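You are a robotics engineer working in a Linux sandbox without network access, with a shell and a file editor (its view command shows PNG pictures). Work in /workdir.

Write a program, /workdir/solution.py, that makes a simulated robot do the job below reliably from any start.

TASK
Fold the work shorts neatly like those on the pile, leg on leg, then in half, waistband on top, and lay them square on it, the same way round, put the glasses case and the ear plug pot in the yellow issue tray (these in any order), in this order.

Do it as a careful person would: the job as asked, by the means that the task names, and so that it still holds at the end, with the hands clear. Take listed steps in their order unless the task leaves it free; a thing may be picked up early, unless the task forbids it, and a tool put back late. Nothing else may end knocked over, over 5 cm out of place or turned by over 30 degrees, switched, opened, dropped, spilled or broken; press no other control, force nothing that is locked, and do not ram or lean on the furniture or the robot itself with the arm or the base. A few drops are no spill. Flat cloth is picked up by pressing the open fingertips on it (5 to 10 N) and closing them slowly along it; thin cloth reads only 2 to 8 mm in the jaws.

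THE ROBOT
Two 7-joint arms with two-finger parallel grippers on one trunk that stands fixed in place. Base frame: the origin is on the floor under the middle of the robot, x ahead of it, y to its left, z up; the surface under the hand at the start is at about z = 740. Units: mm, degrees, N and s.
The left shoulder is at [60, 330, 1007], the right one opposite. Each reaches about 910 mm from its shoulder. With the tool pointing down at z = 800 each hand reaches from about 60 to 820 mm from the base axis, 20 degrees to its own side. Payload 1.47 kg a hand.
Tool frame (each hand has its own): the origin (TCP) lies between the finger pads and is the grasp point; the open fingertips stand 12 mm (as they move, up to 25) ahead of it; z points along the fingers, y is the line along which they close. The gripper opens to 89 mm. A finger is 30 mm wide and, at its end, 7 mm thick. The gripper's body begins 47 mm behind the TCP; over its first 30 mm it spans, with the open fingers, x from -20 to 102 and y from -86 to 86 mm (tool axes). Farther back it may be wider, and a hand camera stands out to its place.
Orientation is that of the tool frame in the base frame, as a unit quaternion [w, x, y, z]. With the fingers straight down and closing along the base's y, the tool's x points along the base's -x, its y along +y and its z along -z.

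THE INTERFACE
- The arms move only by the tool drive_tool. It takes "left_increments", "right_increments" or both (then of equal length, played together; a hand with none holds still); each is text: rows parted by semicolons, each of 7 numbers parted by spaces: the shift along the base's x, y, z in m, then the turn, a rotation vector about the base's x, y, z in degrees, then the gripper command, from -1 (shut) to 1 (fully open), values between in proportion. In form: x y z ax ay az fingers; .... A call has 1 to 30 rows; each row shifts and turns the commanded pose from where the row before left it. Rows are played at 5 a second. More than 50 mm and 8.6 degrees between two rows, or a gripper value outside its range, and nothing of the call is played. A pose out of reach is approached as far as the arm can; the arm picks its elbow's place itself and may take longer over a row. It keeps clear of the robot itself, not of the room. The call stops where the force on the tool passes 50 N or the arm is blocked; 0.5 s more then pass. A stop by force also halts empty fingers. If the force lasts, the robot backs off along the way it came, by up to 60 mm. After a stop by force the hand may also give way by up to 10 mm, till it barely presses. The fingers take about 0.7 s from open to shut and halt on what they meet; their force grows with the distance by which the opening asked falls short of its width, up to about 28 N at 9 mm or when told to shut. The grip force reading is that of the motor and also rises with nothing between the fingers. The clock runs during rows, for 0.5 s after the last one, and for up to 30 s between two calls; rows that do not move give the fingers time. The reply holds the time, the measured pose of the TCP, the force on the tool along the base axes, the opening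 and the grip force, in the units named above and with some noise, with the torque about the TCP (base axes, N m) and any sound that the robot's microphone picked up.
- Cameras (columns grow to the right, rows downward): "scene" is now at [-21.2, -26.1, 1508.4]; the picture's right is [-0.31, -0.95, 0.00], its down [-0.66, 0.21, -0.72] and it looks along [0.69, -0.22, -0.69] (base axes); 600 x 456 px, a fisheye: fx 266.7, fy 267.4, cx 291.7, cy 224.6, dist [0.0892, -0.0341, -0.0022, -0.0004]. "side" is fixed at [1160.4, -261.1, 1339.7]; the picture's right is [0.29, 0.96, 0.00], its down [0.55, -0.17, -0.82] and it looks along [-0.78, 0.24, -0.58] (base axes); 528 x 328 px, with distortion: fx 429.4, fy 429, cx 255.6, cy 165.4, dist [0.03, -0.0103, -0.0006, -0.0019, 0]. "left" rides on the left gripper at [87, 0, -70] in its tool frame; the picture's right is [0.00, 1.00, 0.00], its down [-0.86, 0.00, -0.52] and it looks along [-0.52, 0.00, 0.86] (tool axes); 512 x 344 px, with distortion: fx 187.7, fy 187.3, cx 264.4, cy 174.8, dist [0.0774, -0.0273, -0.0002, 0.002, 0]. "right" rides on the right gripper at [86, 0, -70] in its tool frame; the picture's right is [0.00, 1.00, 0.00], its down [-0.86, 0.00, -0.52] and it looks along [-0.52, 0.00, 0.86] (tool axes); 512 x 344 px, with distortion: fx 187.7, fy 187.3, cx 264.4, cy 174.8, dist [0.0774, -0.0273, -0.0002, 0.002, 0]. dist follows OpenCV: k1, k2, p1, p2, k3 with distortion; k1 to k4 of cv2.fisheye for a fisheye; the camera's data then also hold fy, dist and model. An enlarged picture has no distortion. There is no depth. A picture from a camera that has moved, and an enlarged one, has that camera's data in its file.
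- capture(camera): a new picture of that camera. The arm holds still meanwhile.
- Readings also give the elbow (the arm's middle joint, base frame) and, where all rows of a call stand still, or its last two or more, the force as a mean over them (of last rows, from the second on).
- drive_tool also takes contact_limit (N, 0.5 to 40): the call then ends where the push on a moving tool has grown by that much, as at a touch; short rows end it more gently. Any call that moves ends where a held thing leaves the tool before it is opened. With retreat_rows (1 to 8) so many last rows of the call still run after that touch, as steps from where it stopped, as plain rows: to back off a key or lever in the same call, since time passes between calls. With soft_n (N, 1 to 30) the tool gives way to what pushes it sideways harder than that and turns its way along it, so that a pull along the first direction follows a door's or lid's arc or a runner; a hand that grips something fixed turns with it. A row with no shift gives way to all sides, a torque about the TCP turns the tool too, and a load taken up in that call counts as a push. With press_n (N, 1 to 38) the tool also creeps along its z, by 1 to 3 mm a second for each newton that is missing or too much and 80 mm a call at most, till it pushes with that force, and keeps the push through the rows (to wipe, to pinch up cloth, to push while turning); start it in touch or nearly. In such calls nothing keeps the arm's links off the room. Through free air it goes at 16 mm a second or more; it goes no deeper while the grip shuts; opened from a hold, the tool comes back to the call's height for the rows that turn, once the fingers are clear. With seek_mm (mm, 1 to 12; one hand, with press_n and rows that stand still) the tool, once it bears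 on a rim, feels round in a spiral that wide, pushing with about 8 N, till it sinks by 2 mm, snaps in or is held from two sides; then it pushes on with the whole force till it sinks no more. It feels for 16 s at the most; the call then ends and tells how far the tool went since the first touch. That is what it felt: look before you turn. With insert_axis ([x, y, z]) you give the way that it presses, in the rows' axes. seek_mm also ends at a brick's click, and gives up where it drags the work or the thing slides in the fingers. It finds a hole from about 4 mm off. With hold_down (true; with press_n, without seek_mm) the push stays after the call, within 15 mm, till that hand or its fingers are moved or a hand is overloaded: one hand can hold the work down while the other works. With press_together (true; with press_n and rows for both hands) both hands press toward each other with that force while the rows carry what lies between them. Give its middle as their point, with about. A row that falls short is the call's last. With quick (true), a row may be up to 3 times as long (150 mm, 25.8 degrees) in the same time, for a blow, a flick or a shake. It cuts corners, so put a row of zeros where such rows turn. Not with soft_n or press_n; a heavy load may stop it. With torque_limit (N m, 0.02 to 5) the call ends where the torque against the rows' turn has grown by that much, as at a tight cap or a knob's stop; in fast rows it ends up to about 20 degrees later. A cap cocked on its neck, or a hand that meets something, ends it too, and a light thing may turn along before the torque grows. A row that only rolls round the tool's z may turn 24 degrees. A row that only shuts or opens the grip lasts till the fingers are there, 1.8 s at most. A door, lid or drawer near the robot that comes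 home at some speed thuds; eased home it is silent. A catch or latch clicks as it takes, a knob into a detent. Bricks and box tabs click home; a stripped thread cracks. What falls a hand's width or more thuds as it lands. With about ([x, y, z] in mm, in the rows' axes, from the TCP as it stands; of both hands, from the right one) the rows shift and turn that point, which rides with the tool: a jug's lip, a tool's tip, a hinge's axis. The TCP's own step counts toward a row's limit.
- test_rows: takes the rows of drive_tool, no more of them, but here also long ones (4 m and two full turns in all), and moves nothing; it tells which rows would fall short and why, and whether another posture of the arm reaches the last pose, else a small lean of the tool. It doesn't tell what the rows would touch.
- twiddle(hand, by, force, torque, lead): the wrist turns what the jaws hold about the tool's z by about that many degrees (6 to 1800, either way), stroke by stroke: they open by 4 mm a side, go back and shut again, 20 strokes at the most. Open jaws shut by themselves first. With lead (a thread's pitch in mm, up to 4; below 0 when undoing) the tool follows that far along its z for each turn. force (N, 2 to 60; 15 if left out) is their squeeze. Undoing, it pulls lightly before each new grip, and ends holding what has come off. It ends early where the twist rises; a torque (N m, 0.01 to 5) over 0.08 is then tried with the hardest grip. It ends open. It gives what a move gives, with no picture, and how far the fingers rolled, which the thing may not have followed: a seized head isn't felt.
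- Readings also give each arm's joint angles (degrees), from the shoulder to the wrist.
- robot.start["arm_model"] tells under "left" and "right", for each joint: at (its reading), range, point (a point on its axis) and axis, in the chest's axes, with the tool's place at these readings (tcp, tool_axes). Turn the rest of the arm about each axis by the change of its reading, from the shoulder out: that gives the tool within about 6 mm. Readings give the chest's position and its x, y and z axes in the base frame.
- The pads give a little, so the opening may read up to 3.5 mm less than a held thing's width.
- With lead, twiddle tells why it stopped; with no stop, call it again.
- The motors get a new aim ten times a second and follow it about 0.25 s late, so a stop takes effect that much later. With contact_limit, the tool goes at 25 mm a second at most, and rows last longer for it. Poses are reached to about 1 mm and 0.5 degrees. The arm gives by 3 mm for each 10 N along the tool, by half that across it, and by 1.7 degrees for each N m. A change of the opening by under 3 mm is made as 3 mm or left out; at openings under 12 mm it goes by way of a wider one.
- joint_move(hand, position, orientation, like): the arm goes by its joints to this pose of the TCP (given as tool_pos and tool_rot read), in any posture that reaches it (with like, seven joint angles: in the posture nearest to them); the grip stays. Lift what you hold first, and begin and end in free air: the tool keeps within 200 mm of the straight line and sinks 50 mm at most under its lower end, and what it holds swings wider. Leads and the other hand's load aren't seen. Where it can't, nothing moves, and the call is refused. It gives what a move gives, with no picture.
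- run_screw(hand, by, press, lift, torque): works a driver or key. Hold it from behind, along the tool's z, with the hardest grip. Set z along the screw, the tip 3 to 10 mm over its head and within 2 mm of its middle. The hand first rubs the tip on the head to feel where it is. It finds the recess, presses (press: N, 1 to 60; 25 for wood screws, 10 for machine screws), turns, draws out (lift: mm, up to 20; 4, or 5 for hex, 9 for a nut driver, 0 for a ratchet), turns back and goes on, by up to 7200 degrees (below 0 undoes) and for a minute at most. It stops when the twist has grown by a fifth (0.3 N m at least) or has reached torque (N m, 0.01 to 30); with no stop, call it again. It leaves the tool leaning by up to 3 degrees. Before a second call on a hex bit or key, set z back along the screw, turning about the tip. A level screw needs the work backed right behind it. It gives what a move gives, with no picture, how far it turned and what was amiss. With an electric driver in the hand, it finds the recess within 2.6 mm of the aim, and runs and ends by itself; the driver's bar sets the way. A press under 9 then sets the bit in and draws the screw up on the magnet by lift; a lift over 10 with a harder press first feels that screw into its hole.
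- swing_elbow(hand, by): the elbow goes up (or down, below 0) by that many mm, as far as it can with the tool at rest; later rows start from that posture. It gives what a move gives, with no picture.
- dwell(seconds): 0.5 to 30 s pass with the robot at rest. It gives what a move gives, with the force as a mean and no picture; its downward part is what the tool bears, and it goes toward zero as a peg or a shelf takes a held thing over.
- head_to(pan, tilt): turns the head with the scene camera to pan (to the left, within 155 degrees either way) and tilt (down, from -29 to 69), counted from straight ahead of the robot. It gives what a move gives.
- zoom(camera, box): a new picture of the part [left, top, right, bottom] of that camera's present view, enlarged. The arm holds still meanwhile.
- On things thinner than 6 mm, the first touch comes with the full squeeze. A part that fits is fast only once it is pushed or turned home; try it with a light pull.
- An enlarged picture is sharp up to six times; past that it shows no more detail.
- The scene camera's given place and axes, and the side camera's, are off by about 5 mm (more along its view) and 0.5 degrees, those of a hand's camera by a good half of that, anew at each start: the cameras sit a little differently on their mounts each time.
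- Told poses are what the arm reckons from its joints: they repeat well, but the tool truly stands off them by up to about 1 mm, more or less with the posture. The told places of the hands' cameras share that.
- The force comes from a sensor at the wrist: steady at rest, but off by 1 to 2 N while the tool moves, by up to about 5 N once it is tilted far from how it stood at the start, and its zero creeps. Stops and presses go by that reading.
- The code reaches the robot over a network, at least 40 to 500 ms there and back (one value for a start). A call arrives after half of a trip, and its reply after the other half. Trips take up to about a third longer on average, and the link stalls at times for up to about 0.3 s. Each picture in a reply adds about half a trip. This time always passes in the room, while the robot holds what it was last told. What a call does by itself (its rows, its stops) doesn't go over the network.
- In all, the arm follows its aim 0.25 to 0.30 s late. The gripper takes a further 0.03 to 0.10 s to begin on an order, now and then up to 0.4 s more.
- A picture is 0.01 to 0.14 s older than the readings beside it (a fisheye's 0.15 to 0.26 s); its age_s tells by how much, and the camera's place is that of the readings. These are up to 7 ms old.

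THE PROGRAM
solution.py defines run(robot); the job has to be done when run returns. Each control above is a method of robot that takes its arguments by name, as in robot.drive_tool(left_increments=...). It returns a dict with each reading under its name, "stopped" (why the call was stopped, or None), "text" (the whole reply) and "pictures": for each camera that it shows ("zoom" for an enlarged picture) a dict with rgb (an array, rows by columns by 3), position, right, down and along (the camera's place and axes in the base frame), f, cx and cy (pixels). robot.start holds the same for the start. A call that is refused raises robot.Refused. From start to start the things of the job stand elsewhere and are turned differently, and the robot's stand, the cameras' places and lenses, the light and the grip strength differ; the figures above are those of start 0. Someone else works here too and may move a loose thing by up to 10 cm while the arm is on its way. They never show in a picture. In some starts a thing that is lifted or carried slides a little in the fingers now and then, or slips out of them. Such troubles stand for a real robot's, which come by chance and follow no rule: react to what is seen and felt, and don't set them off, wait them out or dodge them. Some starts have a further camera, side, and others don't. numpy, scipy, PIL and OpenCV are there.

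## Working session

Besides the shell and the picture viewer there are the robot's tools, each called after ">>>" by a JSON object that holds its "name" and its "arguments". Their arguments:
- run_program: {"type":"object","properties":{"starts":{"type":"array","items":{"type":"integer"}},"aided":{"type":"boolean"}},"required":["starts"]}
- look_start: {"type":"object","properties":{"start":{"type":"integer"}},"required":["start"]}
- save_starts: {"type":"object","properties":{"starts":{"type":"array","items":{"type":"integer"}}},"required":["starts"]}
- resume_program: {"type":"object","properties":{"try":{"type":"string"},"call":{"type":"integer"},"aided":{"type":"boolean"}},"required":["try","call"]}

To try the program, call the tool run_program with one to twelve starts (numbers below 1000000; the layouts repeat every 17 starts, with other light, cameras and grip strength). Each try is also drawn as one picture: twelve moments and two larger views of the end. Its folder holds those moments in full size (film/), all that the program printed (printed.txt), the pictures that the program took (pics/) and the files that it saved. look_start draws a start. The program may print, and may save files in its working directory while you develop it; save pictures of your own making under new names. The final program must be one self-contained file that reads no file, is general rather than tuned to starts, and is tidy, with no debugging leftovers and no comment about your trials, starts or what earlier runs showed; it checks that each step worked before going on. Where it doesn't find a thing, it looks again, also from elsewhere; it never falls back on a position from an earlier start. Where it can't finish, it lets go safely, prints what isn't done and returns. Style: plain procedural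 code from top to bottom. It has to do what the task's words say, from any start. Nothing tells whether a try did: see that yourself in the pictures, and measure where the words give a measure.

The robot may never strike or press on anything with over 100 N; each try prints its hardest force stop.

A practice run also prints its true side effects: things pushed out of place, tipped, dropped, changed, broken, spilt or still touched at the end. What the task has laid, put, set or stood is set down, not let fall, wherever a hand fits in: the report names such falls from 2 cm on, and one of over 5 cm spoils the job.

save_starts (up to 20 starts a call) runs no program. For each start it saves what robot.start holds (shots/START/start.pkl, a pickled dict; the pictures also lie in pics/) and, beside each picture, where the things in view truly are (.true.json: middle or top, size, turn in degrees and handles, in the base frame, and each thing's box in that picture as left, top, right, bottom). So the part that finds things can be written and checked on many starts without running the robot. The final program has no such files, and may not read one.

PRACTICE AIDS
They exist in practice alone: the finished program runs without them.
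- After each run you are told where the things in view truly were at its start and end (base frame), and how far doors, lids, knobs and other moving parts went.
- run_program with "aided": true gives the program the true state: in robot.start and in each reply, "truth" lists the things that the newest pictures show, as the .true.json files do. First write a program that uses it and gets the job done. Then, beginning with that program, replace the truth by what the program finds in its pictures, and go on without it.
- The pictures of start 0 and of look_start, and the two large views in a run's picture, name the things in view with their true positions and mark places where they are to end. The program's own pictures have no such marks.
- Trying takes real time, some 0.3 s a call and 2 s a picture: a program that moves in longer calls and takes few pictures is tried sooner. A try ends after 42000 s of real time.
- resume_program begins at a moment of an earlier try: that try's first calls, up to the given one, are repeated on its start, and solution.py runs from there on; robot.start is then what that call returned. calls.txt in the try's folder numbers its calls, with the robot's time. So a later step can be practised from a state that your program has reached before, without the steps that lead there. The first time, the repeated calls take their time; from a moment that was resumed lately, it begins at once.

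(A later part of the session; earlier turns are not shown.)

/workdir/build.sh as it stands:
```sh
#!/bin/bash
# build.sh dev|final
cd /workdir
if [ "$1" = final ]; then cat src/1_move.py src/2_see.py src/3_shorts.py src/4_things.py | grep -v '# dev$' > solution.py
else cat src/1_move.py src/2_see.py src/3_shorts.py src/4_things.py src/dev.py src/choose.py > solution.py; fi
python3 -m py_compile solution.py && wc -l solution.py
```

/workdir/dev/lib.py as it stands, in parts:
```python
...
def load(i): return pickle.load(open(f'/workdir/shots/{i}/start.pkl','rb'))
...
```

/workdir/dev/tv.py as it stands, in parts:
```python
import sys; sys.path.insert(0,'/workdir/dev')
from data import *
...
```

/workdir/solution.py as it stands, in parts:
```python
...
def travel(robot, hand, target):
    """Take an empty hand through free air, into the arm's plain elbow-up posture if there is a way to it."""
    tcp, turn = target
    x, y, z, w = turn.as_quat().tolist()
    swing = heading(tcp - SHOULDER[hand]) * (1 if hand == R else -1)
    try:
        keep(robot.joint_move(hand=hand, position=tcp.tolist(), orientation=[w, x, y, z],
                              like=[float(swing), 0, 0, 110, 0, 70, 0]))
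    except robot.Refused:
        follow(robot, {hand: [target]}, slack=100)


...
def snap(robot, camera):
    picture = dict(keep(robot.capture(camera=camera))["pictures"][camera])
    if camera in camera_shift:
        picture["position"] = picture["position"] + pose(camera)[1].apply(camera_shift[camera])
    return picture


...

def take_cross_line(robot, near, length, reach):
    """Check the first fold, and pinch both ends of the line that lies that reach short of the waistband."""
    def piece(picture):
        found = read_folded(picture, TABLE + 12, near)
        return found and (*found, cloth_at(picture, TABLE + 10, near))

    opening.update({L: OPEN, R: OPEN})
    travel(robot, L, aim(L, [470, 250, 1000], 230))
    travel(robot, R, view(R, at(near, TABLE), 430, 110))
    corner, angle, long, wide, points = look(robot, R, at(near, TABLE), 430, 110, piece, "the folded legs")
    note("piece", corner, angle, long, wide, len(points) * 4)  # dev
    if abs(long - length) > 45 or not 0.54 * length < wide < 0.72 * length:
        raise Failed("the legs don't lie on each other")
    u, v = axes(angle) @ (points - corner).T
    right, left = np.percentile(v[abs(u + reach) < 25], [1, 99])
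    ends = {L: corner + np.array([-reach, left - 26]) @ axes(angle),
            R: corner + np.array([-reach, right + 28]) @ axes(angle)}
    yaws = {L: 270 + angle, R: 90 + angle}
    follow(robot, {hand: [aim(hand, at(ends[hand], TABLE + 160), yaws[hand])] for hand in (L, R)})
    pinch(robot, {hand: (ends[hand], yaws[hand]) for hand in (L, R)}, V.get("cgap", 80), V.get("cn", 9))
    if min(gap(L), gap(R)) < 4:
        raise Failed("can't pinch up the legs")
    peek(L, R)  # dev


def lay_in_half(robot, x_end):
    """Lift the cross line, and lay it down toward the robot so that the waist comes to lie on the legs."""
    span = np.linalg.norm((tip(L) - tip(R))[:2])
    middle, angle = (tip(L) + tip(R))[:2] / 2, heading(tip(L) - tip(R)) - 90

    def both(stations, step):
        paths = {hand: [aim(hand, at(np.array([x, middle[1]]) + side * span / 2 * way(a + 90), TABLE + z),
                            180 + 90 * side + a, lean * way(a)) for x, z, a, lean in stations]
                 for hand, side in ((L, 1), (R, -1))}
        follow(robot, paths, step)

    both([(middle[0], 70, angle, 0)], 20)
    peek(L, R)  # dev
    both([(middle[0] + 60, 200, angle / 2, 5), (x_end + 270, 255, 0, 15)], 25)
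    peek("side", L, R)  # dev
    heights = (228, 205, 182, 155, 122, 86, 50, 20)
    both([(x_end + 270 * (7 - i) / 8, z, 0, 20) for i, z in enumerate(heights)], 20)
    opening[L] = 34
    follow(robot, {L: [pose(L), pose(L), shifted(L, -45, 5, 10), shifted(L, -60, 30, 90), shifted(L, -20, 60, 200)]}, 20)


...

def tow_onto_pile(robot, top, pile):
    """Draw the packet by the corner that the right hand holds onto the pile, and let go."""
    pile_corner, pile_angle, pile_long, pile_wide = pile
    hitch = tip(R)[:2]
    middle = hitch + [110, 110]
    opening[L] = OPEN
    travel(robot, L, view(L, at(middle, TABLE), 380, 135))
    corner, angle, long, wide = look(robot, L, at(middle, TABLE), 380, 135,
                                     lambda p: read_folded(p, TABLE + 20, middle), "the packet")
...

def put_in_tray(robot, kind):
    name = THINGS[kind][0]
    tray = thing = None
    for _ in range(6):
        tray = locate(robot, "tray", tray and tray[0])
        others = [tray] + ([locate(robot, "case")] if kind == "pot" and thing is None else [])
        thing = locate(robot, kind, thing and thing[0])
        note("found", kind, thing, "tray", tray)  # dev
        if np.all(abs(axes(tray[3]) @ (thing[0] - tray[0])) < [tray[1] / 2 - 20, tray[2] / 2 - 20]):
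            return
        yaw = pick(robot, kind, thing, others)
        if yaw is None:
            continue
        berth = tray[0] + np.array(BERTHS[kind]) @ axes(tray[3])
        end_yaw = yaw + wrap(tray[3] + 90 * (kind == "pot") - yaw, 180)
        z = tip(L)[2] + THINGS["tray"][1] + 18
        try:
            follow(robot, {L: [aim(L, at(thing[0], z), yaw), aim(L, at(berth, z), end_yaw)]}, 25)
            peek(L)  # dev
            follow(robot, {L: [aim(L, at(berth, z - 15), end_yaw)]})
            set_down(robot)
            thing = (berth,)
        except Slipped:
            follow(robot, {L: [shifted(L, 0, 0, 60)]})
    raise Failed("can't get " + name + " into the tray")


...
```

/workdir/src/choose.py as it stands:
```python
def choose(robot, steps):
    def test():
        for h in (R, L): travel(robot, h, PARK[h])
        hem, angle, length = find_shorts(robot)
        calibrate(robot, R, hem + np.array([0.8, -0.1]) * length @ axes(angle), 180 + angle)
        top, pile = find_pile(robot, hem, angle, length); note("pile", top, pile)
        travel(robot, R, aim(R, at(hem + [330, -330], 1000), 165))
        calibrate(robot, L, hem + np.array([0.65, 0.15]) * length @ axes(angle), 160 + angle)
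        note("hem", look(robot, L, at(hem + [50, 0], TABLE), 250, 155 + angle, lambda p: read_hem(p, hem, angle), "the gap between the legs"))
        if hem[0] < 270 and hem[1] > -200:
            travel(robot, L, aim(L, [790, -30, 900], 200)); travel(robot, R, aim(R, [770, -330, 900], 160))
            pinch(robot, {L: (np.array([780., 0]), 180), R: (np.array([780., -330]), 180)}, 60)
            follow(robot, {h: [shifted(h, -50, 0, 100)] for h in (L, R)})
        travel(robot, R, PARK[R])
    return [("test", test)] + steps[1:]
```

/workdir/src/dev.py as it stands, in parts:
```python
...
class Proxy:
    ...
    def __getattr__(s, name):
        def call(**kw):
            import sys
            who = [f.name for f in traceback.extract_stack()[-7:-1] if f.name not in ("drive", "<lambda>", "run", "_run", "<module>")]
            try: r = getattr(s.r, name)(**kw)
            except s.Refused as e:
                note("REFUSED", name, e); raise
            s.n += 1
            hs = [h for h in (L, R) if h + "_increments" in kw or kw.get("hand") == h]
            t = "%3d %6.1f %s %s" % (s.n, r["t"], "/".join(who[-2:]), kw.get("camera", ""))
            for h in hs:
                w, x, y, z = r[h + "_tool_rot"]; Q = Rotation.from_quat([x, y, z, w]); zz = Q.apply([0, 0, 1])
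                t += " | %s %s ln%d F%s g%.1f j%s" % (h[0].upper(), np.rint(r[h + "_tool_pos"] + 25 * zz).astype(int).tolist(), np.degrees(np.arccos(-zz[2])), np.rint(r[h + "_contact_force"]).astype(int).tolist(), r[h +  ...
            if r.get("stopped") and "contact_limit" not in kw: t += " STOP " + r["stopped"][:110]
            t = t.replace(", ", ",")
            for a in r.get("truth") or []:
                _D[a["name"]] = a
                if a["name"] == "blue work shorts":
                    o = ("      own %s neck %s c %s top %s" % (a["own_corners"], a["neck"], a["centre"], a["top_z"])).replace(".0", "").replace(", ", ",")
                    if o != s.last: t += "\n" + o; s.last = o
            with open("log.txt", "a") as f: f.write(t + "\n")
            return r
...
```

```bash
cd /workdir; sed -i 's/(s.n, r\["t"\],/(s.n, r.get("t", 0),/' src/dev.py
cat > dev/mock.py <<'E'
# crude stand-in robot: catches python errors only. Renders a flat top-down world whose cloth jumps between stages.
import sys,os,numpy as np,cv2,runpy,traceback
from scipy.spatial.transform import Rotation as Rot
sys.path.insert(0,'/workdir/dev'); from lib import load
st=load(int(sys.argv[1]) if len(sys.argv)>1 else 12); O=np.array([400,-355.])
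class Refused(Exception): pass
half=np.array([[480,0],[480,-195],[435,-195],[200,-285],[0,-317],[0,-34],[185,-5],[185,0]],float)
full=np.vstack([half,half[::-1]*[1,-1]])
pack=np.array([[0,0],[0,-190],[-45,-190],[-50,-300],[-270,-280],[-270,0]],float)
def rz(a): a=np.radians(a); return np.array([[np.cos(a),np.sin(a)],[-np.sin(a),np.cos(a)]])
class Robot:
    Refused=Refused
    def __init__(s):
        s.start=st; s.S={k:v for k,v in st.items() if k not in('pictures','text')}; s.things={'pot':[389,11,0],'case':[476,131,56]}; s.held=None; s.packet=None
    def pose(s,h): w,x,y,z=s.S[h+'_tool_rot']; return np.array(s.S[h+'_tool_pos'],float),Rot.from_quat([x,y,z,w])
    def set(s,h,P,Q): x,y,z,w=Q.as_quat(); s.S[h+'_tool_pos']=list(P); s.S[h+'_tool_rot']=[w,x,y,z]
    def reply(s,stopped=None): s.S['t']+=1; return dict(s.S,stopped=stopped,text='',pictures={})
    def stack(s): return [f.name for f in traceback.extract_stack()]
    def drive_tool(s,**kw):
        stop=None; stk=s.stack()
        for h in('left','right'):
            if h+'_increments' not in kw: continue
            rows=np.array([[float(v) for v in r.split()] for r in kw[h+'_increments'].split(';')]); assert len(rows)<=30 and rows.shape[1]==7
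            assert np.linalg.norm(rows[:,:3],axis=1).max()<=.05 and np.linalg.norm(rows[:,3:6],axis=1).max()<=8.6 and abs(rows[:,6]).max()<=1.00001
            P,Q=s.pose(h)
            for r in rows:
                P=P+r[:3]*1000; Q=Rot.from_rotvec(np.radians(r[3:6]))*Q; t=P+Q.apply([0,0,25])
                if 'contact_limit' in kw and t[2]<(776 if t[1]<-700 else 749): stop='touch'; break
            s.set(h,P,Q); g=(rows[-1,6]+1)*44.4
            if 'press_n' in kw or s.S[h+'_finger_gap']==6: g=max(g,6)
            if 'put_in_tray' in stk and h=='left':
                for k,w in(('pot',38),('case',48)):
                    if g<w and (s.held==k or np.hypot(*(t[:2]-s.things[k][:2]))<15): s.held=k; g=w; s.things[k][:2]=t[:2]; break
                else: s.held=None
            s.S[h+'_finger_gap']=g
            if h=='right' and g==6 and ('lay_in_half' in stk or 'tow_onto_pile' in stk): s.packet=t[:2]+[240,250]
        return s.reply(stop)
    def joint_move(s,hand,position,orientation,like): w,x,y,z=orientation; s.set(hand,position,Rot.from_quat([x,y,z,w])); return s.reply()
    def head_to(s,pan,tilt): return s.reply()
    def dwell(s,seconds): return s.reply()
    def capture(s,camera):
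        p=dict(st['pictures'][camera]); W=np.zeros((1400,2400,3),'uint8'); W[:]=(95,155,115)
        def poly(P,c): cv2.fillPoly(W,[np.rint((np.array(P)+[0,1400])[:,::-1]).astype('i')],c)
        def rect(c,a,l,w,col): poly(np.array([[l,w],[l,-w],[-l,-w],[-l,w]])/2@rz(a)+c,col)
        stk=s.stack(); B=(72,85,125)
        poly(pack@rz(-9)+[767,-735],B)
        if s.packet is not None: poly(pack+s.packet,B)
        elif 'take_cross_line' in stk: poly(half+[360,-75],B)
        else: poly(full+O,B)
        rect([690,65],0,190,140,(230,200,80)); rect(s.things['pot'][:2],0,36,36,(220,135,70)); rect(s.things['case'][:2],0 if s.things['case'][0]>600 else 56,140,48,(60,60,60))
        if camera in('left','right'):
            P,Q=s.pose(camera); p['position']=P+Q.apply([86.3,0,-70]); p['right'],p['down'],p['along']=Q.apply([[0,1,0],[-.856,0,-.516],[-.516,0,.856]])
        p.pop('dist'); p.pop('model',None); h,w=p['rgb'].shape[:2]; u,v=np.meshgrid(np.arange(w),np.arange(h))
        d=p['along']+(u-p['cx'])[...,None]/p['f']*p['right']+(v-p['cy'])[...,None]/p['fy']*p['down']
        X=p['position']+d*((750-p['position'][2])/np.minimum(d[...,2:],-1e-3))
        p['rgb']=cv2.remap(W,(X[...,1]+1400).astype('f'),X[...,0].astype('f'),cv2.INTER_LINEAR)
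        return dict(stopped=None,text='',pictures={camera:p})
os.makedirs('/tmp/mock',exist_ok=True); os.chdir('/tmp/mock'); open('log.txt','w').close()
runpy.run_path('/workdir/solution.py')['run'](Robot())
E
./build.sh dev; python3 dev/mock.py; grep '^#' /tmp/mock/log.txt; cp src/choose.py /tmp/choose_test.py; echo 'def choose(robot, steps):
    V["slide"] = 4
    return steps' > src/choose.py; ./build.sh dev; python3 dev/mock.py; grep '^#' /tmp/mock/log.txt
```

```text
819 solution.py
Stopped: can't get the ear plug pot into the tray. Not done: the ear plug pot in the tray; the glasses case in the tray.
# camera right None
# pile 773.5 ([ 757.  -741.3] -8.9 253.5 277.2)
# camera left None
# hem [ 399.7 -354.8]
# found pot ([388.  11.] 34.0 32.0 0.0) tray ([687.  65.] 172.0 128.0 0.0)
# again ([398.   2.] 30.0 30.0 -90.0)
# found pot ([388.  11.] 34.0 32.0 0.0) tray ([690.  65.] 174.0 128.0 0.0)
# again ([397.   2.] 32.0 30.0 0.0)
# found pot ([388.  11.] 34.0 32.0 0.0) tray ([691.  65.] 172.0 128.0 0.0)
# again ([397.   2.] 32.0 30.0 0.0)
# found pot ([388.  11.] 34.0 32.0 0.0) tray ([691.  65.] 172.0 128.0 0.0)
# again ([397.   2.] 32.0 30.0 0.0)
# found pot ([388.  11.] 34.0 32.0 0.0) tray ([691.  65.] 172.0 128.0 0.0)
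# again ([397.   2.] 32.0 30.0 0.0)
# found pot ([388.  11.] 34.0 32.0 0.0) tray ([691.  65.] 172.0 128.0 0.0)
# again ([397.   2.] 32.0 30.0 0.0)
807 solution.py
Stopped: can't get the ear plug pot into the tray. Not done: the ear plug pot in the tray; the glasses case in the tray.
# shorts [ 404.5 -357. ] -0.2 479.8
# camera right None
# pile 773.5 ([ 757.  -741.3] -8.9 253.5 277.2)
# camera left None
# hem [ 399.7 -354.8]
# waist [ 880.  -354.9] -0.0
# piece [838. -76.] 0.0 474.0 306.0 121560
# packet [756. -72.] 0.0 262.0 286.0 hitch [ 520. -318.]
# goal [ 490.4 -946.4] -8.9
# final [-18.6  28.8] 8.9 (271.1 290.0)
# slide 20,-0
# turn 8
# found pot ([388.  11.] 34.0 32.0 0.0) tray ([687.  65.] 172.0 128.0 0.0)
# again ([398.   2.] 30.0 30.0 -90.0)
# found pot ([388.  11.] 34.0 32.0 0.0) tray ([690.  65.] 174.0 128.0 0.0)
# again ([397.   2.] 32.0 30.0 0.0)
# found pot ([388.  11.] 34.0 32.0 0.0) tray ([691.  65.] 172.0 128.0 0.0)
# again ([397.   2.] 32.0 30.0 0.0)
# found pot ([388.  11.] 34.0 32.0 0.0) tray ([691.  65.] 172.0 128.0 0.0)
# again ([397.   2.] 32.0 30.0 0.0)
# found pot ([388.  11.] 34.0 32.0 0.0) tray ([691.  65.] 172.0 128.0 0.0)
# again ([397.   2.] 32.0 30.0 0.0)
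# found pot ([388.  11.] 34.0 32.0 0.0) tray ([691.  65.] 172.0 128.0 0.0)
# again ([397.   2.] 32.0 30.0 0.0)
```

```bash
cd /workdir; ls; cat build.sh; wc -l src/*.py; cat src/1_move.py
```

```text
__pycache__
build.sh
dev
pics
runs
shots
solution.py
src
start0
#!/bin/bash
# build.sh dev|final
cd /workdir
if [ "$1" = final ]; then cat src/1_move.py src/2_see.py src/3_shorts.py src/4_things.py | grep -v '# dev$' > solution.py
else cat src/1_move.py src/2_see.py src/3_shorts.py src/4_things.py src/dev.py src/choose.py > solution.py; fi
python3 -m py_compile solution.py && wc -l solution.py
  200 src/1_move.py
  187 src/2_see.py
  218 src/3_shorts.py
  139 src/4_things.py
    3 src/choose.py
   60 src/dev.py
  807 total
"""Fold the work shorts, lay them on the pile, then put the ear plug pot and the glasses case in the tray.

Base frame, mm and degrees. A pose is a pair: the TCP's place and a Rotation. A yaw of 180 has the
hand's camera straight ahead of its fingers. A lean is a level vector: where the fingers point, and by how much.
"""
import cv2
import numpy as np
from scipy.interpolate import CubicHermiteSpline
from scipy.spatial.transform import Rotation
from scipy.stats import theilslopes

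L, R = "left", "right"
TABLE = 740.0
OPEN = 88.8
TIP = 25.0
SHOULDER = {L: np.array([60.0, 330.0, 1007.0]), R: np.array([60.0, -330.0, 1007.0])}
DOWN = Rotation.from_quat([0, 1, 0, 0])

readings = {}
opening = {L: OPEN, R: OPEN}
camera_shift = {L: np.zeros(3), R: np.zeros(3)}


class Failed(Exception):
    """A step can't be brought about."""


class Slipped(Failed):
    """What a hand held is gone."""


# ---------------------------------------------------------------- geometry

def way(angle):
    return np.array([np.cos(np.radians(angle)), np.sin(np.radians(angle))])


def heading(vector):
    return np.degrees(np.arctan2(vector[1], vector[0]))


def wrap(angle, period=360):
    return (angle + period / 2) % period - period / 2


def axes(angle):
    """Rows: the directions ahead and to the left in a frame that is turned by that angle."""
    return np.array([way(angle), way(angle + 90)])


def at(point, z):
    return np.array([point[0], point[1], z], float)


def orientation(yaw, lean=(0, 0)):
    tilt = Rotation.from_rotvec(np.radians([lean[1], -lean[0], 0]))
    return tilt * Rotation.from_euler("z", yaw, degrees=True) * DOWN


def within_reach(hand, offset, point, yaw, lean, outward=None, reach=634):
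    """The pose with the tool's point offset at point, leaned further outward until the wrist is in reach."""
    if outward is None:
        outward = heading(point - SHOULDER[hand])
    for more in range(90):
        total = np.array(lean, float) + more * way(outward)
        turn = orientation(yaw, total)
        tcp, z = point - turn.apply(offset), turn.apply([0, 0, 1])
        wrist = tcp - 247 * z - SHOULDER[hand]
        if np.hypot(wrist @ z, np.linalg.norm(np.cross(wrist, z)) - 76) < reach or np.linalg.norm(total) > 60:
            break
    return tcp, turn


def aim(hand, point, yaw, lean=(0, 0), **limits):
    """The pose that has the shut fingertips at point."""
    return within_reach(hand, [0, 0, TIP], np.array(point, float), yaw, lean, **limits)


def view(hand, point, distance, yaw):
    """The pose from which the hand's camera looks down on point, clear of the fingers."""
    offset = np.array([87, 0, -70]) + distance * np.array([-0.284, 0, 0.959])
    return within_reach(hand, offset, np.array(point, float), yaw, -16 * way(yaw), reach=625)


# ---------------------------------------------------------------- moving

def keep(reply):
    readings.update(reply)
    return reply


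def pose(hand):
    w, x, y, z = readings[hand + "_tool_rot"]
    return np.array(readings[hand + "_tool_pos"], float), Rotation.from_quat([x, y, z, w])


def tip(hand):
    tcp, turn = pose(hand)
    return tcp + turn.apply([0, 0, TIP])


def gap(hand):
    return readings[hand + "_finger_gap"]


def shifted(hand, *shift):
    tcp, turn = pose(hand)
    return tcp + shift, turn


def drive(robot, rows, **options):
    """Play each hand's rows of shift (mm), turn (degrees) and opening (mm)."""
    texts = {}
    for hand, table in rows.items():
        table = np.array(table, float) / [1000, 1000, 1000, 1, 1, 1, OPEN / 2] - [0, 0, 0, 0, 0, 0, 1]
        texts[hand + "_increments"] = "; ".join(" ".join("%.5f" % v for v in row) for row in table)
    return keep(robot.drive_tool(**texts, **options))


def rows_through(paths, step):
    """Rows for each hand through its poses, in step with the other, and for each row the pose it is bound for."""
    rows, bound_for = {hand: [] for hand in paths}, []
    last = {hand: pose(hand) for hand in paths}
    for i in range(len(next(iter(paths.values())))):
        moves = {hand: (path[i][0] - last[hand][0], np.degrees((path[i][1] * last[hand][1].inv()).as_rotvec()))
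                 for hand, path in paths.items()}
        count = 1 + int(max(max(np.linalg.norm(s) / step, np.linalg.norm(t) / 8) for s, t in moves.values()))
        for hand, (shift, turn) in moves.items():
            rows[hand] += [[*shift / count, *turn / count, opening[hand]]] * count
            last[hand] = paths[hand][i]
        bound_for += [i] * count
    return rows, bound_for


def follow(robot, paths, step=40, slack=25):
    """Move the hands through their poses. Where an arm is stopped or falls short, it goes on a few times."""
    setbacks = 0
    while setbacks < 4:
        rows, bound_for = rows_through(paths, step)
        ends = {hand: pose(hand)[0] + np.cumsum(np.array(table)[:30, :3], 0) for hand, table in rows.items()}
        reply = drive(robot, {hand: table[:30] for hand, table in rows.items()})
        misses = sum(np.linalg.norm(ends[hand] - pose(hand)[0], axis=1) for hand in paths)
        if misses[-1] < 7 * len(paths):
            if len(bound_for) <= 30:
                return
            done = 29
        else:
            setbacks += 1
            done = int(np.argmin(misses))
        if reply["stopped"] and "left the tool" in reply["stopped"]:
            raise Slipped("what was held slipped out of the fingers")
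        first = bound_for[min(done + 1, len(bound_for) - 1)]
        paths = {hand: path[first:] for hand, path in paths.items()}
    if any(np.linalg.norm(path[-1][0] - pose(hand)[0]) > slack for hand, path in paths.items()):
        raise Failed("an arm doesn't get where it has to go")


def travel(robot, hand, target):
    """Take an empty hand through free air, into the arm's plain elbow-up posture if there is a way to it."""
    tcp, turn = target
    x, y, z, w = turn.as_quat().tolist()
    swing = heading(tcp - SHOULDER[hand]) * (1 if hand == R else -1)
    try:
        keep(robot.joint_move(hand=hand, position=tcp.tolist(), orientation=[w, x, y, z],
                              like=[float(swing), 0, 0, 110, 0, 70, 0]))
    except robot.Refused:
        follow(robot, {hand: [target]}, slack=100)


def touch(robot, hand, depth, force=3):
    """Lower the hand by up to that depth; tell whether it met something."""
    rows, _ = rows_through({hand: [shifted(hand, 0, 0, -depth)]}, 5)
    return bool(drive(robot, rows, contact_limit=force)["stopped"])


def set_fingers(robot, hands, mm, steps=1, **options):
    rows = {hand: [[0] * 6 + [v] for v in np.linspace(opening[hand], mm, steps + 1)[1:]] for hand in hands}
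    opening.update({hand: mm for hand in hands})
    drive(robot, rows, **options)


def pinch(robot, spots, mm, force=7, hover=60):
    """Press the fingertips on the cloth at each hand's (point, yaw) and close them along it."""
    paths = {}
    for hand, (point, yaw) in spots.items():
        opening[hand] = mm
        outward = yaw + 180 * (way(yaw) @ (point - SHOULDER[hand][:2]) < 0)
        tcp, turn = aim(hand, at(point, TABLE + 5), yaw, outward=outward, reach=640)
        z = turn.apply([0, 0, 1])
        tcp = tcp + 12 * (mm / OPEN) ** 2.5 * z + [0, 0, 16 + 15 * np.linalg.norm(z[:2])]
        above = aim(hand, at(point, TABLE + 25 + hover), yaw, outward=outward, reach=640)
        paths[hand] = [above] * (hover > 0) + [(tcp, turn)] * 2
    follow(robot, paths, slack=8)
    for hand in spots:
        if not touch(robot, hand, 35):
            raise Failed("the fingertips don't meet the bench")
    set_fingers(robot, spots, mm, press_n=force)
    set_fingers(robot, spots, 0, int(mm / 8), press_n=force)
```

```bash
cd /workdir; cat src/2_see.py
```

```text
# ---------------------------------------------------------------- seeing

CELL = 2.0
GRID = np.stack(np.meshgrid(np.arange(60, 1150, CELL), np.arange(-1200, 650, CELL), indexing="ij"), -1)


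def project(picture, points):
    """Pixel columns and rows of points; those out of view land far outside the picture."""
    d = points - picture["position"]
    x, y, z = d @ picture["right"], d @ picture["down"], d @ picture["along"]
    k = picture.get("dist", [0] * 5)
    if picture.get("model") == "fisheye":
        r = np.hypot(x, y) + 1e-9
        t = np.arctan2(r, z)
        s = t * np.polyval([*k[::-1], 1], t * t) / r
        u, v, seen = x * s, y * s, t < 1.2
    else:
        x, y = x / np.maximum(z, 1), y / np.maximum(z, 1)
        r2 = x * x + y * y
        s = np.polyval([k[4], k[1], k[0], 1], r2)
        u = x * s + 2 * k[2] * x * y + k[3] * (r2 + 2 * x * x)
        v = y * s + 2 * k[3] * x * y + k[2] * (r2 + 2 * y * y)
        seen = (z > 1) & (r2 < 3)
    u = picture["cx"] + picture["f"] * u
    v = picture["cy"] + picture.get("fy", picture["f"]) * v
    return np.where(seen, u, -99).astype("f"), np.where(seen, v, -99).astype("f")


def disc(mm):
    n = int(mm / CELL) | 1
    return cv2.getStructuringElement(cv2.MORPH_ELLIPSE, (n, n))


def tidy(mask, mm=6):
    mask = cv2.morphologyEx(mask.astype("uint8"), cv2.MORPH_OPEN, disc(mm))
    return cv2.morphologyEx(mask, cv2.MORPH_CLOSE, disc(mm))


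def colour_map(picture, z, kind):
    """A mask over GRID: where the picture, laid on the level z, shows that kind of thing."""
    u, v = project(picture, np.dstack([GRID, np.full(GRID.shape[:2], z)]))
    rgb = cv2.remap(np.ascontiguousarray(picture["rgb"]), u, v, cv2.INTER_LINEAR)
    r, g, b = cv2.GaussianBlur(rgb.astype("f"), (0, 0), 0.7).transpose(2, 0, 1) + 1
    if kind == "cloth":
        deep = tidy((b > 1.25 * g) & (r > 0.6 * g), 10)
        return tidy((b > 1.07 * g) & (cv2.dilate(deep, disc(18)) > 0))
    warm = (b < 0.72 * r) & (r > 0.95 * g) & (r > 60)
    if kind == "tray":
        return tidy(warm & (g - b > 0.62 * (r - b)))
    if kind == "pot":
        return tidy(warm & (g - b < 0.62 * (r - b)))
    green = tidy((r < 0.85 * g) & (b < 0.93 * g) & (g > 40))
    bench = np.zeros_like(green)
    outlines = cv2.findContours(green, cv2.RETR_EXTERNAL, cv2.CHAIN_APPROX_SIMPLE)[0]
    if outlines:
        cv2.fillConvexPoly(bench, cv2.convexHull(max(outlines, key=cv2.contourArea)), 1)
    grey = (r > 0.82 * g) & (b > 0.82 * g) & (b < 1.22 * g) & ~warm
    return tidy(grey & (cv2.erode(bench, disc(14)) > 0), 14)


def patches(picture, z, kind, least):
    """The patches of that kind with at least that area, each as its points, the largest first."""
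    count, labels, stats, _ = cv2.connectedComponentsWithStats(colour_map(picture, z, kind), connectivity=4)
    areas = stats[:, cv2.CC_STAT_AREA] * CELL ** 2
    return [GRID[labels == i] for i in sorted(range(1, count), key=lambda i: -areas[i]) if areas[i] >= least]


def cloth_at(picture, z, near):
    found = [p for p in patches(picture, z, "cloth", 8000) if np.linalg.norm(p - near[:2], axis=1).min() < 100]
    return min(found, key=lambda p: np.linalg.norm(p - near[:2], axis=1).min(), default=None)


def box(points):
    """Middle, length, width and the long side's direction (-90 to 90) of the least rectangle round points."""
    middle, (a, b), angle = cv2.minAreaRect(points.astype("f"))
    return np.array(middle), max(a, b) + CELL, min(a, b) + CELL, wrap(angle + 90 * (b > a), 180)


def edge(along, across, low, high):
    """Slope and offset of the straight line that bounds points on the side of greatest across."""
    stations = np.arange(low, high, 5.0)
    rim = np.array([(s, across[near].max()) for s in stations if (near := abs(along - s) < 2.5).any()])
    if len(rim) < max(3, 0.6 * len(stations)):
        raise Failed("an edge of the cloth is not in view")
    return theilslopes(rim[:, 1], rim[:, 0], method="joint")[:2]


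def read_shorts(picture):
    """The middle of the hem, the direction to the waist and the length of the shorts that lie spread out."""
    for points in patches(picture, TABLE + 5, "cloth", 120000):
        mask = np.zeros(GRID.shape[:2], "uint8")
        mask[tuple(np.rint((points - GRID[0, 0]) / CELL).astype(int).T)] = 1
        gaps = tidy(cv2.morphologyEx(mask, cv2.MORPH_CLOSE, disc(110)) > mask, 14)
        count, labels = cv2.connectedComponents(gaps)
        slits = [GRID[labels == i] for i in range(1, count)]
        slit = min((s for s in slits if box(s)[1] > 80), default=None,
                   key=lambda s: np.linalg.norm(s - points.mean(0), axis=1).min())
        if slit is None:
            continue
        ahead = np.linalg.svd(slit - slit.mean(0), full_matrices=False)[2][0]
        angle = heading(ahead * np.sign(ahead @ (points.mean(0) - slit.mean(0))))
        u, v = axes(angle) @ (points - slit.mean(0)).T
        low, high = np.percentile(u[abs(v) < 120], [0.3, 99.7])
        return slit.mean(0) + low * way(angle), angle, high - low


def read_hem(picture, hem, angle):
    """The middle of the gap between the legs at the hem."""
    u, v = axes(angle) @ (GRID[colour_map(picture, TABLE + 4, "cloth") > 0] - hem).T
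    near = abs(u) < 100
    start = -np.polyval(edge(abs(v[near]), -u[near], 60, 130), 80)
    band = np.sort(v[(abs(u - start - 40) < 15) & (abs(v) < 150)])
    i = np.argmax(np.diff(band)) if len(band) > 1 else None
    if i is not None and 20 < band[i + 1] - band[i] < 120:
        return hem + np.array([start, (band[i] + band[i + 1]) / 2]) @ axes(angle)


def read_waist(picture, waist, angle):
    """The middle of the waistband's outer edge, and the direction square to that edge."""
    points = cloth_at(picture, TABLE + 7, waist)
    if points is None:
        return None
    u, v = axes(angle) @ (points - waist).T
    angle -= np.degrees(np.arctan(edge(v, u, -140, 140)[0]))
    u, v = axes(angle) @ (points - waist).T
    end = edge(v, u, -60, 60)[1]
    right, left = np.percentile(v[abs(u - end + 25) < 12], [0.5, 99.5])
    if 300 < left - right < 480:
        return waist + np.array([end, (left + right) / 2]) @ axes(angle), angle


def read_folded(picture, z, near):
    """Of folded shorts: the corner where waistband and long fold meet, that fold's direction, length and width."""
    points = cloth_at(picture, z, near)
    if points is None:
        return None
    angle = wrap(box(points)[3], 90)
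    for _ in range(2):
        u, v = axes(angle) @ points.T
        angle += np.degrees(np.arctan(edge(u, v, max(u.min() + 40, u.max() - 270), u.max() - 25)[0]))
    u, v = axes(angle) @ points.T
    left = np.polyval(edge(u, v, u.max() - 220, u.max() - 25), u.max() - 120)
    far = np.polyval(edge(v, u, left - 160, left - 20), left - 90)
    return np.array([far, left]) @ axes(angle), angle, far - np.percentile(u, 0.5), left - np.percentile(v, 0.2)


def camera_error(picture, tcp, turn):
    """How far a hand's camera truly sits from its told place (tool axes), by where it shows the open fingertips."""
    x, y = np.meshgrid(np.arange(35, -15, -0.25), np.arange(-70, 70, 0.25), indexing="ij")
    plane = np.dstack([x, y, np.full(x.shape, 12.0)])
    u, v = project(picture, tcp + plane @ turn.as_matrix().T)
    blue = cv2.GaussianBlur(cv2.remap(picture["rgb"][..., 2].astype("f"), u, v, cv2.INTER_LINEAR), (0, 0), 1.5)
    dark = blue < (np.percentile(blue, 3) + np.median(blue)) / 2
    tops, insides = [], []
    for side in (-1, 1):
        finger = dark & (side * y > 25)
        if finger.sum() < 1000:
            return None
        tops.append(np.percentile(x[finger], 99.7))
        insides.append(side * np.percentile(side * y[finger & (x > tops[-1] - 15)], 0.7))
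    told = turn.inv().apply(picture["position"] - tcp)
    seen = np.array([np.mean(tops), np.mean(insides), 12])
    error = [15, 0, 12] - (seen - told) * OPEN / (insides[1] - insides[0]) - told
    return error if np.linalg.norm(error) < 14 else None


def snap(robot, camera):
    picture = dict(keep(robot.capture(camera=camera))["pictures"][camera])
    if camera in camera_shift:
        picture["position"] = picture["position"] + pose(camera)[1].apply(camera_shift[camera])
    return picture


def look(robot, hand, point, distance, yaw, reader, what):
    """What reader makes of the hand's picture of point; failing that, of pictures from other places."""
    opening[hand] = OPEN
    for scale, swing in ((1, 0), (1.3, 20), (1.15, -20)):
        follow(robot, {hand: [view(hand, point, scale * distance, yaw + swing)]}, slack=150)
        try:
            found = reader(snap(robot, hand))
        except Failed:
            continue
        if found is not None:
            return found
    raise Failed("can't make out " + what)
```

```bash
cd /workdir; cat src/3_shorts.py
```

```text
# ---------------------------------------------------------------- the shorts

PARK = {L: (np.array([250.0, 620.0, 1000.0]), orientation(235)),
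        R: (np.array([200.0, -850.0, 1000.0]), orientation(105))}
HEAD_TURNS = ((-25, 52), (0, 58), (-45, 48))
TOW_LENGTH = 215.0
TOW_HEADING = 233.0


def find_shorts(robot):
    for hand in (R, L):
        opening[hand] = OPEN
        travel(robot, hand, PARK[hand])
    for pan, tilt in HEAD_TURNS:
        keep(robot.head_to(pan=pan, tilt=tilt))
        picture = snap(robot, "scene")
        shorts = read_shorts(picture)
        if shorts is not None:
            return shorts
    raise Failed("can't find the shorts lying spread out")


def calibrate(robot, hand, point, yaw):
    """Find how the hand's camera sits, with the fingertips seen against the cloth."""
    travel(robot, hand, view(hand, at(point, TABLE), 230, yaw))
    set_fingers(robot, [hand], OPEN)
    error = camera_error(snap(robot, hand), *pose(hand))
    if error is not None:
        camera_shift[hand] = error
    note("camera", hand, error)  # dev


def find_pile(robot, hem, angle, length):
    """The height of the pile's top, and what read_folded tells of it."""
    def beside_shorts(picture):
        for points in patches(picture, TABLE + 20, "cloth", 40000):
            if axes(angle)[1] @ (points.mean(0) - hem) < -0.8 * length and box(points)[1] < 400:
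                return points.mean(0)

    guess = hem + np.array([0.45, -1.05]) * length @ axes(angle)
    travel(robot, R, view(R, at(guess, TABLE), 450, 160))
    middle = look(robot, R, at(guess, TABLE), 450, 160, beside_shorts, "the pile")
    opening[R] = 0
    spot = middle + [-60, 50]
    follow(robot, {R: [aim(R, at(spot, TABLE + 170), 150), aim(R, at(spot, TABLE + 110), 150)]})
    if not touch(robot, R, 110):
        raise Failed("can't feel the top of the pile")
    lean = np.linalg.norm(pose(R)[1].apply([0, 0, 1])[:2])
    top = tip(R)[2] - 12 * lean
    follow(robot, {R: [shifted(R, 0, 0, 40)]})
    return top, look(robot, R, at(middle, top), 400, 160, lambda p: read_folded(p, top, middle), "the pile's edges")


def take_middle_line(robot, hem, angle, length):
    """Take both inner hem corners in the left hand, and the middle of the waistband in the right."""
    ahead = way(angle)
    for _ in range(3):
        hem = look(robot, L, at(hem + 50 * ahead, TABLE), 250, 155 + angle,
                   lambda p: read_hem(p, hem, angle), "the gap between the legs")
        note("hem", hem)  # dev
        spot = {L: (hem + 28 * ahead, 180 + angle)}
        pinch(robot, spot, OPEN)
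        drive(robot, {L: [[0, 0, 12, 0, 0, 0, 0]]})
        pinch(robot, spot, 60, hover=0)
        if gap(L) > 2.5:
            break
    else:
        raise Failed("can't pinch up the hem")
    held = tip(L)
    follow(robot, {L: [aim(L, held + [0, 5, 25], 180 + angle, (0, -30))]})

    waist = hem + length * ahead
    for _ in range(3):
        waist, angle = look(robot, R, at(waist - 40 * ahead, TABLE), 280, 180 + angle,
                            lambda p: read_waist(p, waist, angle), "the waistband")
        note("waist", waist, angle)  # dev
        pinch(robot, {R: (waist - 26 * way(angle), 180 + angle)}, 45)
        if gap(R) > 2.5:
            return np.linalg.norm((tip(R) - held)[:2]) + 2
    raise Failed("can't pinch up the waistband")


def lay_leg_on_leg(robot, span, place):
    """Lift the middle line till the legs hang on each other, and lay them down to the left, the hem's grip at place."""
    def line(hem, angle, heights, leans):
        side = way(angle - 90)
        return (aim(L, at(hem, TABLE + heights[0]), 180 + angle, leans[0] * side),
                aim(R, at(hem + span * way(angle), TABLE + heights[1]), 180 + angle, leans[1] * side))

    def both(poses, step):
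        follow(robot, dict(zip((L, R), zip(*poses))), step)

    angles = np.linspace(-25, 0, 9)
    strides = [41 * way(90 + a) for a in (angles[1:] + angles[:-1]) / 2]
    hems = place - np.cumsum([np.zeros(2)] + strides[::-1], 0)[::-1]
    hems[:, 0] -= hems[0, 0] - place[0]
    heights = zip((264, 238, 217, 192, 162, 127, 90, 52, 16), (217, 197, 180, 160, 135, 106, 76, 45, 16))
    leans = zip((50, 45, 40, 35, 30, 30, 30, 30, 30), (0, 0, 0, 0, 5, 10, 15, 20, 25))
    descent = [line(*station) for station in zip(hems, angles, heights, leans)]

    start, angle = tip(L)[:2], heading(tip(R) - tip(L))
    both([line(start, angle, (90, 90), (30, 0)),
          line((start + hems[0]) / 2 + [0, 30], (angle - 25) / 2, (250, 215), (42, 0)),
          line(hems[0], -25, (284, 237), (50, 0))], 28)
    peek("side")  # dev
    both(descent + [line(place + [0, 8], 0, (16, 16), (30, 25))], 22)
    opening.update({L: 28, R: 28})
    follow(robot, {L: [pose(L), pose(L), shifted(L, 0, 35, 12), shifted(L, 0, 60, 90), shifted(L, 0, 70, 200)],
                   R: [pose(R), pose(R), shifted(R, -10, 30, 12), shifted(R, -40, 30, 90), shifted(R, -120, 0, 200)]}, 22)


def take_cross_line(robot, near, length, reach):
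    """Check the first fold, and pinch both ends of the line that lies that reach short of the waistband."""
    def piece(picture):
        found = read_folded(picture, TABLE + 12, near)
        return found and (*found, cloth_at(picture, TABLE + 10, near))

    opening.update({L: OPEN, R: OPEN})
    travel(robot, L, aim(L, [470, 250, 1000], 230))
    travel(robot, R, view(R, at(near, TABLE), 430, 110))
    corner, angle, long, wide, points = look(robot, R, at(near, TABLE), 430, 110, piece, "the folded legs")
    note("piece", corner, angle, long, wide, len(points) * 4)  # dev
    if abs(long - length) > 45 or not 0.54 * length < wide < 0.72 * length:
        raise Failed("the legs don't lie on each other")
    u, v = axes(angle) @ (points - corner).T
    right, left = np.percentile(v[abs(u + reach) < 25], [1, 99])
    ends = {L: corner + np.array([-reach, left - 26]) @ axes(angle),
            R: corner + np.array([-reach, right + 28]) @ axes(angle)}
    yaws = {L: 270 + angle, R: 90 + angle}
    follow(robot, {hand: [aim(hand, at(ends[hand], TABLE + 160), yaws[hand])] for hand in (L, R)})
    pinch(robot, {hand: (ends[hand], yaws[hand]) for hand in (L, R)}, V.get("cgap", 80), V.get("cn", 9))
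    if min(gap(L), gap(R)) < 4:
        raise Failed("can't pinch up the legs")
    peek(L, R)  # dev


def lay_in_half(robot, x_end):
    """Lift the cross line, and lay it down toward the robot so that the waist comes to lie on the legs."""
    span = np.linalg.norm((tip(L) - tip(R))[:2])
    middle, angle = (tip(L) + tip(R))[:2] / 2, heading(tip(L) - tip(R)) - 90

    def both(stations, step):
        paths = {hand: [aim(hand, at(np.array([x, middle[1]]) + side * span / 2 * way(a + 90), TABLE + z),
                            180 + 90 * side + a, lean * way(a)) for x, z, a, lean in stations]
                 for hand, side in ((L, 1), (R, -1))}
        follow(robot, paths, step)

    both([(middle[0], 70, angle, 0)], 20)
    peek(L, R)  # dev
    both([(middle[0] + 60, 200, angle / 2, 5), (x_end + 270, 255, 0, 15)], 25)
    peek("side", L, R)  # dev
    heights = (228, 205, 182, 155, 122, 86, 50, 20)
    both([(x_end + 270 * (7 - i) / 8, z, 0, 20) for i, z in enumerate(heights)], 20)
    opening[L] = 34
    follow(robot, {L: [pose(L), pose(L), shifted(L, -45, 5, 10), shifted(L, -60, 30, 90), shifted(L, -20, 60, 200)]}, 20)


def tow_path(hitch, start, goal, end):
    """Places and headings of the held corner that bring the trailing cloth from heading start to end, at goal."""
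    first, last = hitch - TOW_LENGTH * way(start), goal - (TOW_LENGTH + 40) * way(end)
    distance, off = np.linalg.norm(last - first), heading(last - first) % 360 + 5
    curve = CubicHermiteSpline([0, 1], [first, last], [distance * way(off), 0.8 * distance * way(end)])
    axle = [(first, a) for a in np.linspace(start, off, 5)[1:-1]]
    axle += [(curve(s), heading(curve(s, 1)) % 360) for s in np.linspace(0, 1, 16)]
    return [(p + TOW_LENGTH * way(a), a) for p, a in axle] + [(goal, end)]


def tow_onto_pile(robot, top, pile):
    """Draw the packet by the corner that the right hand holds onto the pile, and let go."""
    pile_corner, pile_angle, pile_long, pile_wide = pile
    hitch = tip(R)[:2]
    middle = hitch + [110, 110]
    opening[L] = OPEN
    travel(robot, L, view(L, at(middle, TABLE), 380, 135))
    corner, angle, long, wide = look(robot, L, at(middle, TABLE), 380, 135,
                                     lambda p: read_folded(p, TABLE + 20, middle), "the packet")
    note("packet", corner, angle, long, wide, "hitch", hitch)  # dev
    peek("side")  # dev
    grip = axes(angle) @ (hitch - corner) + [(long - pile_long) / 2, (wide - pile_wide) / 4]
    goal = pile_corner + grip @ axes(pile_angle)
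    note("goal", goal, pile_angle)  # dev
    path = []
    for point, course in tow_path(hitch, TOW_HEADING + angle, goal, TOW_HEADING + pile_angle):
        across = axes(pile_angle)[1] @ (point - pile_corner)
        z = np.interp(across, [-190, -90, 40, 160], [top + 20, top + 33, top + 33, TABLE + 25])
        turn = course - TOW_HEADING
        path.append(aim(R, at(point, z), 90 + turn, 20 * way(turn)))
    for i in range(0, len(path), 2):
        follow(robot, {R: path[i:i + 2]}, 20)
        if i in (8, 12, 14, 16, 18):  # dev
            follow(robot, {L: [view(L, at(pile_corner + [30, 60], TABLE), 450, 135)]}, slack=999); peek(L)  # dev
    opening[R] = 34
    back = -way(pile_angle)
    follow(robot, {R: [pose(R), pose(R), shifted(R, *45 * back, 10), shifted(R, *60 * back, 90)]}, 20)
    travel(robot, L, aim(L, [470, 200, 1050], 170))
    middle = pile_corner - np.array([pile_long, pile_wide]) / 2 @ axes(pile_angle)
    found = look(robot, R, at(middle, top), 400, 160, lambda p: read_folded(p, top + 12, middle), "the pile")
    note("final", axes(pile_angle) @ (found[0] - pile_corner), found[1] - pile_angle, found[2:])  # dev
    slide_test(robot, middle, top)  # dev


def fold_shorts(robot):
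    hem, angle, length = find_shorts(robot)
    note("shorts", hem, angle, length)  # dev
    calibrate(robot, R, hem + np.array([0.8, -0.1]) * length @ axes(angle), 180 + angle)
    top, pile = find_pile(robot, hem, angle, length)
    note("pile", top, pile)  # dev
    travel(robot, R, aim(R, at(hem + [330, -330], 1000), 165))
    calibrate(robot, L, hem + np.array([0.65, 0.15]) * length @ axes(angle), 160 + angle)
    span = take_middle_line(robot, hem, angle, length)
    place = np.array([max(hem[0] - 10, 300), min(hem[1] + 255, -40)])
    lay_leg_on_leg(robot, span, place)
    take_cross_line(robot, place + [span / 2, -110], span + 54, pile[2] - 12)
    lay_in_half(robot, 520)
    tow_onto_pile(robot, top, pile)
    travel(robot, R, PARK[R])
```

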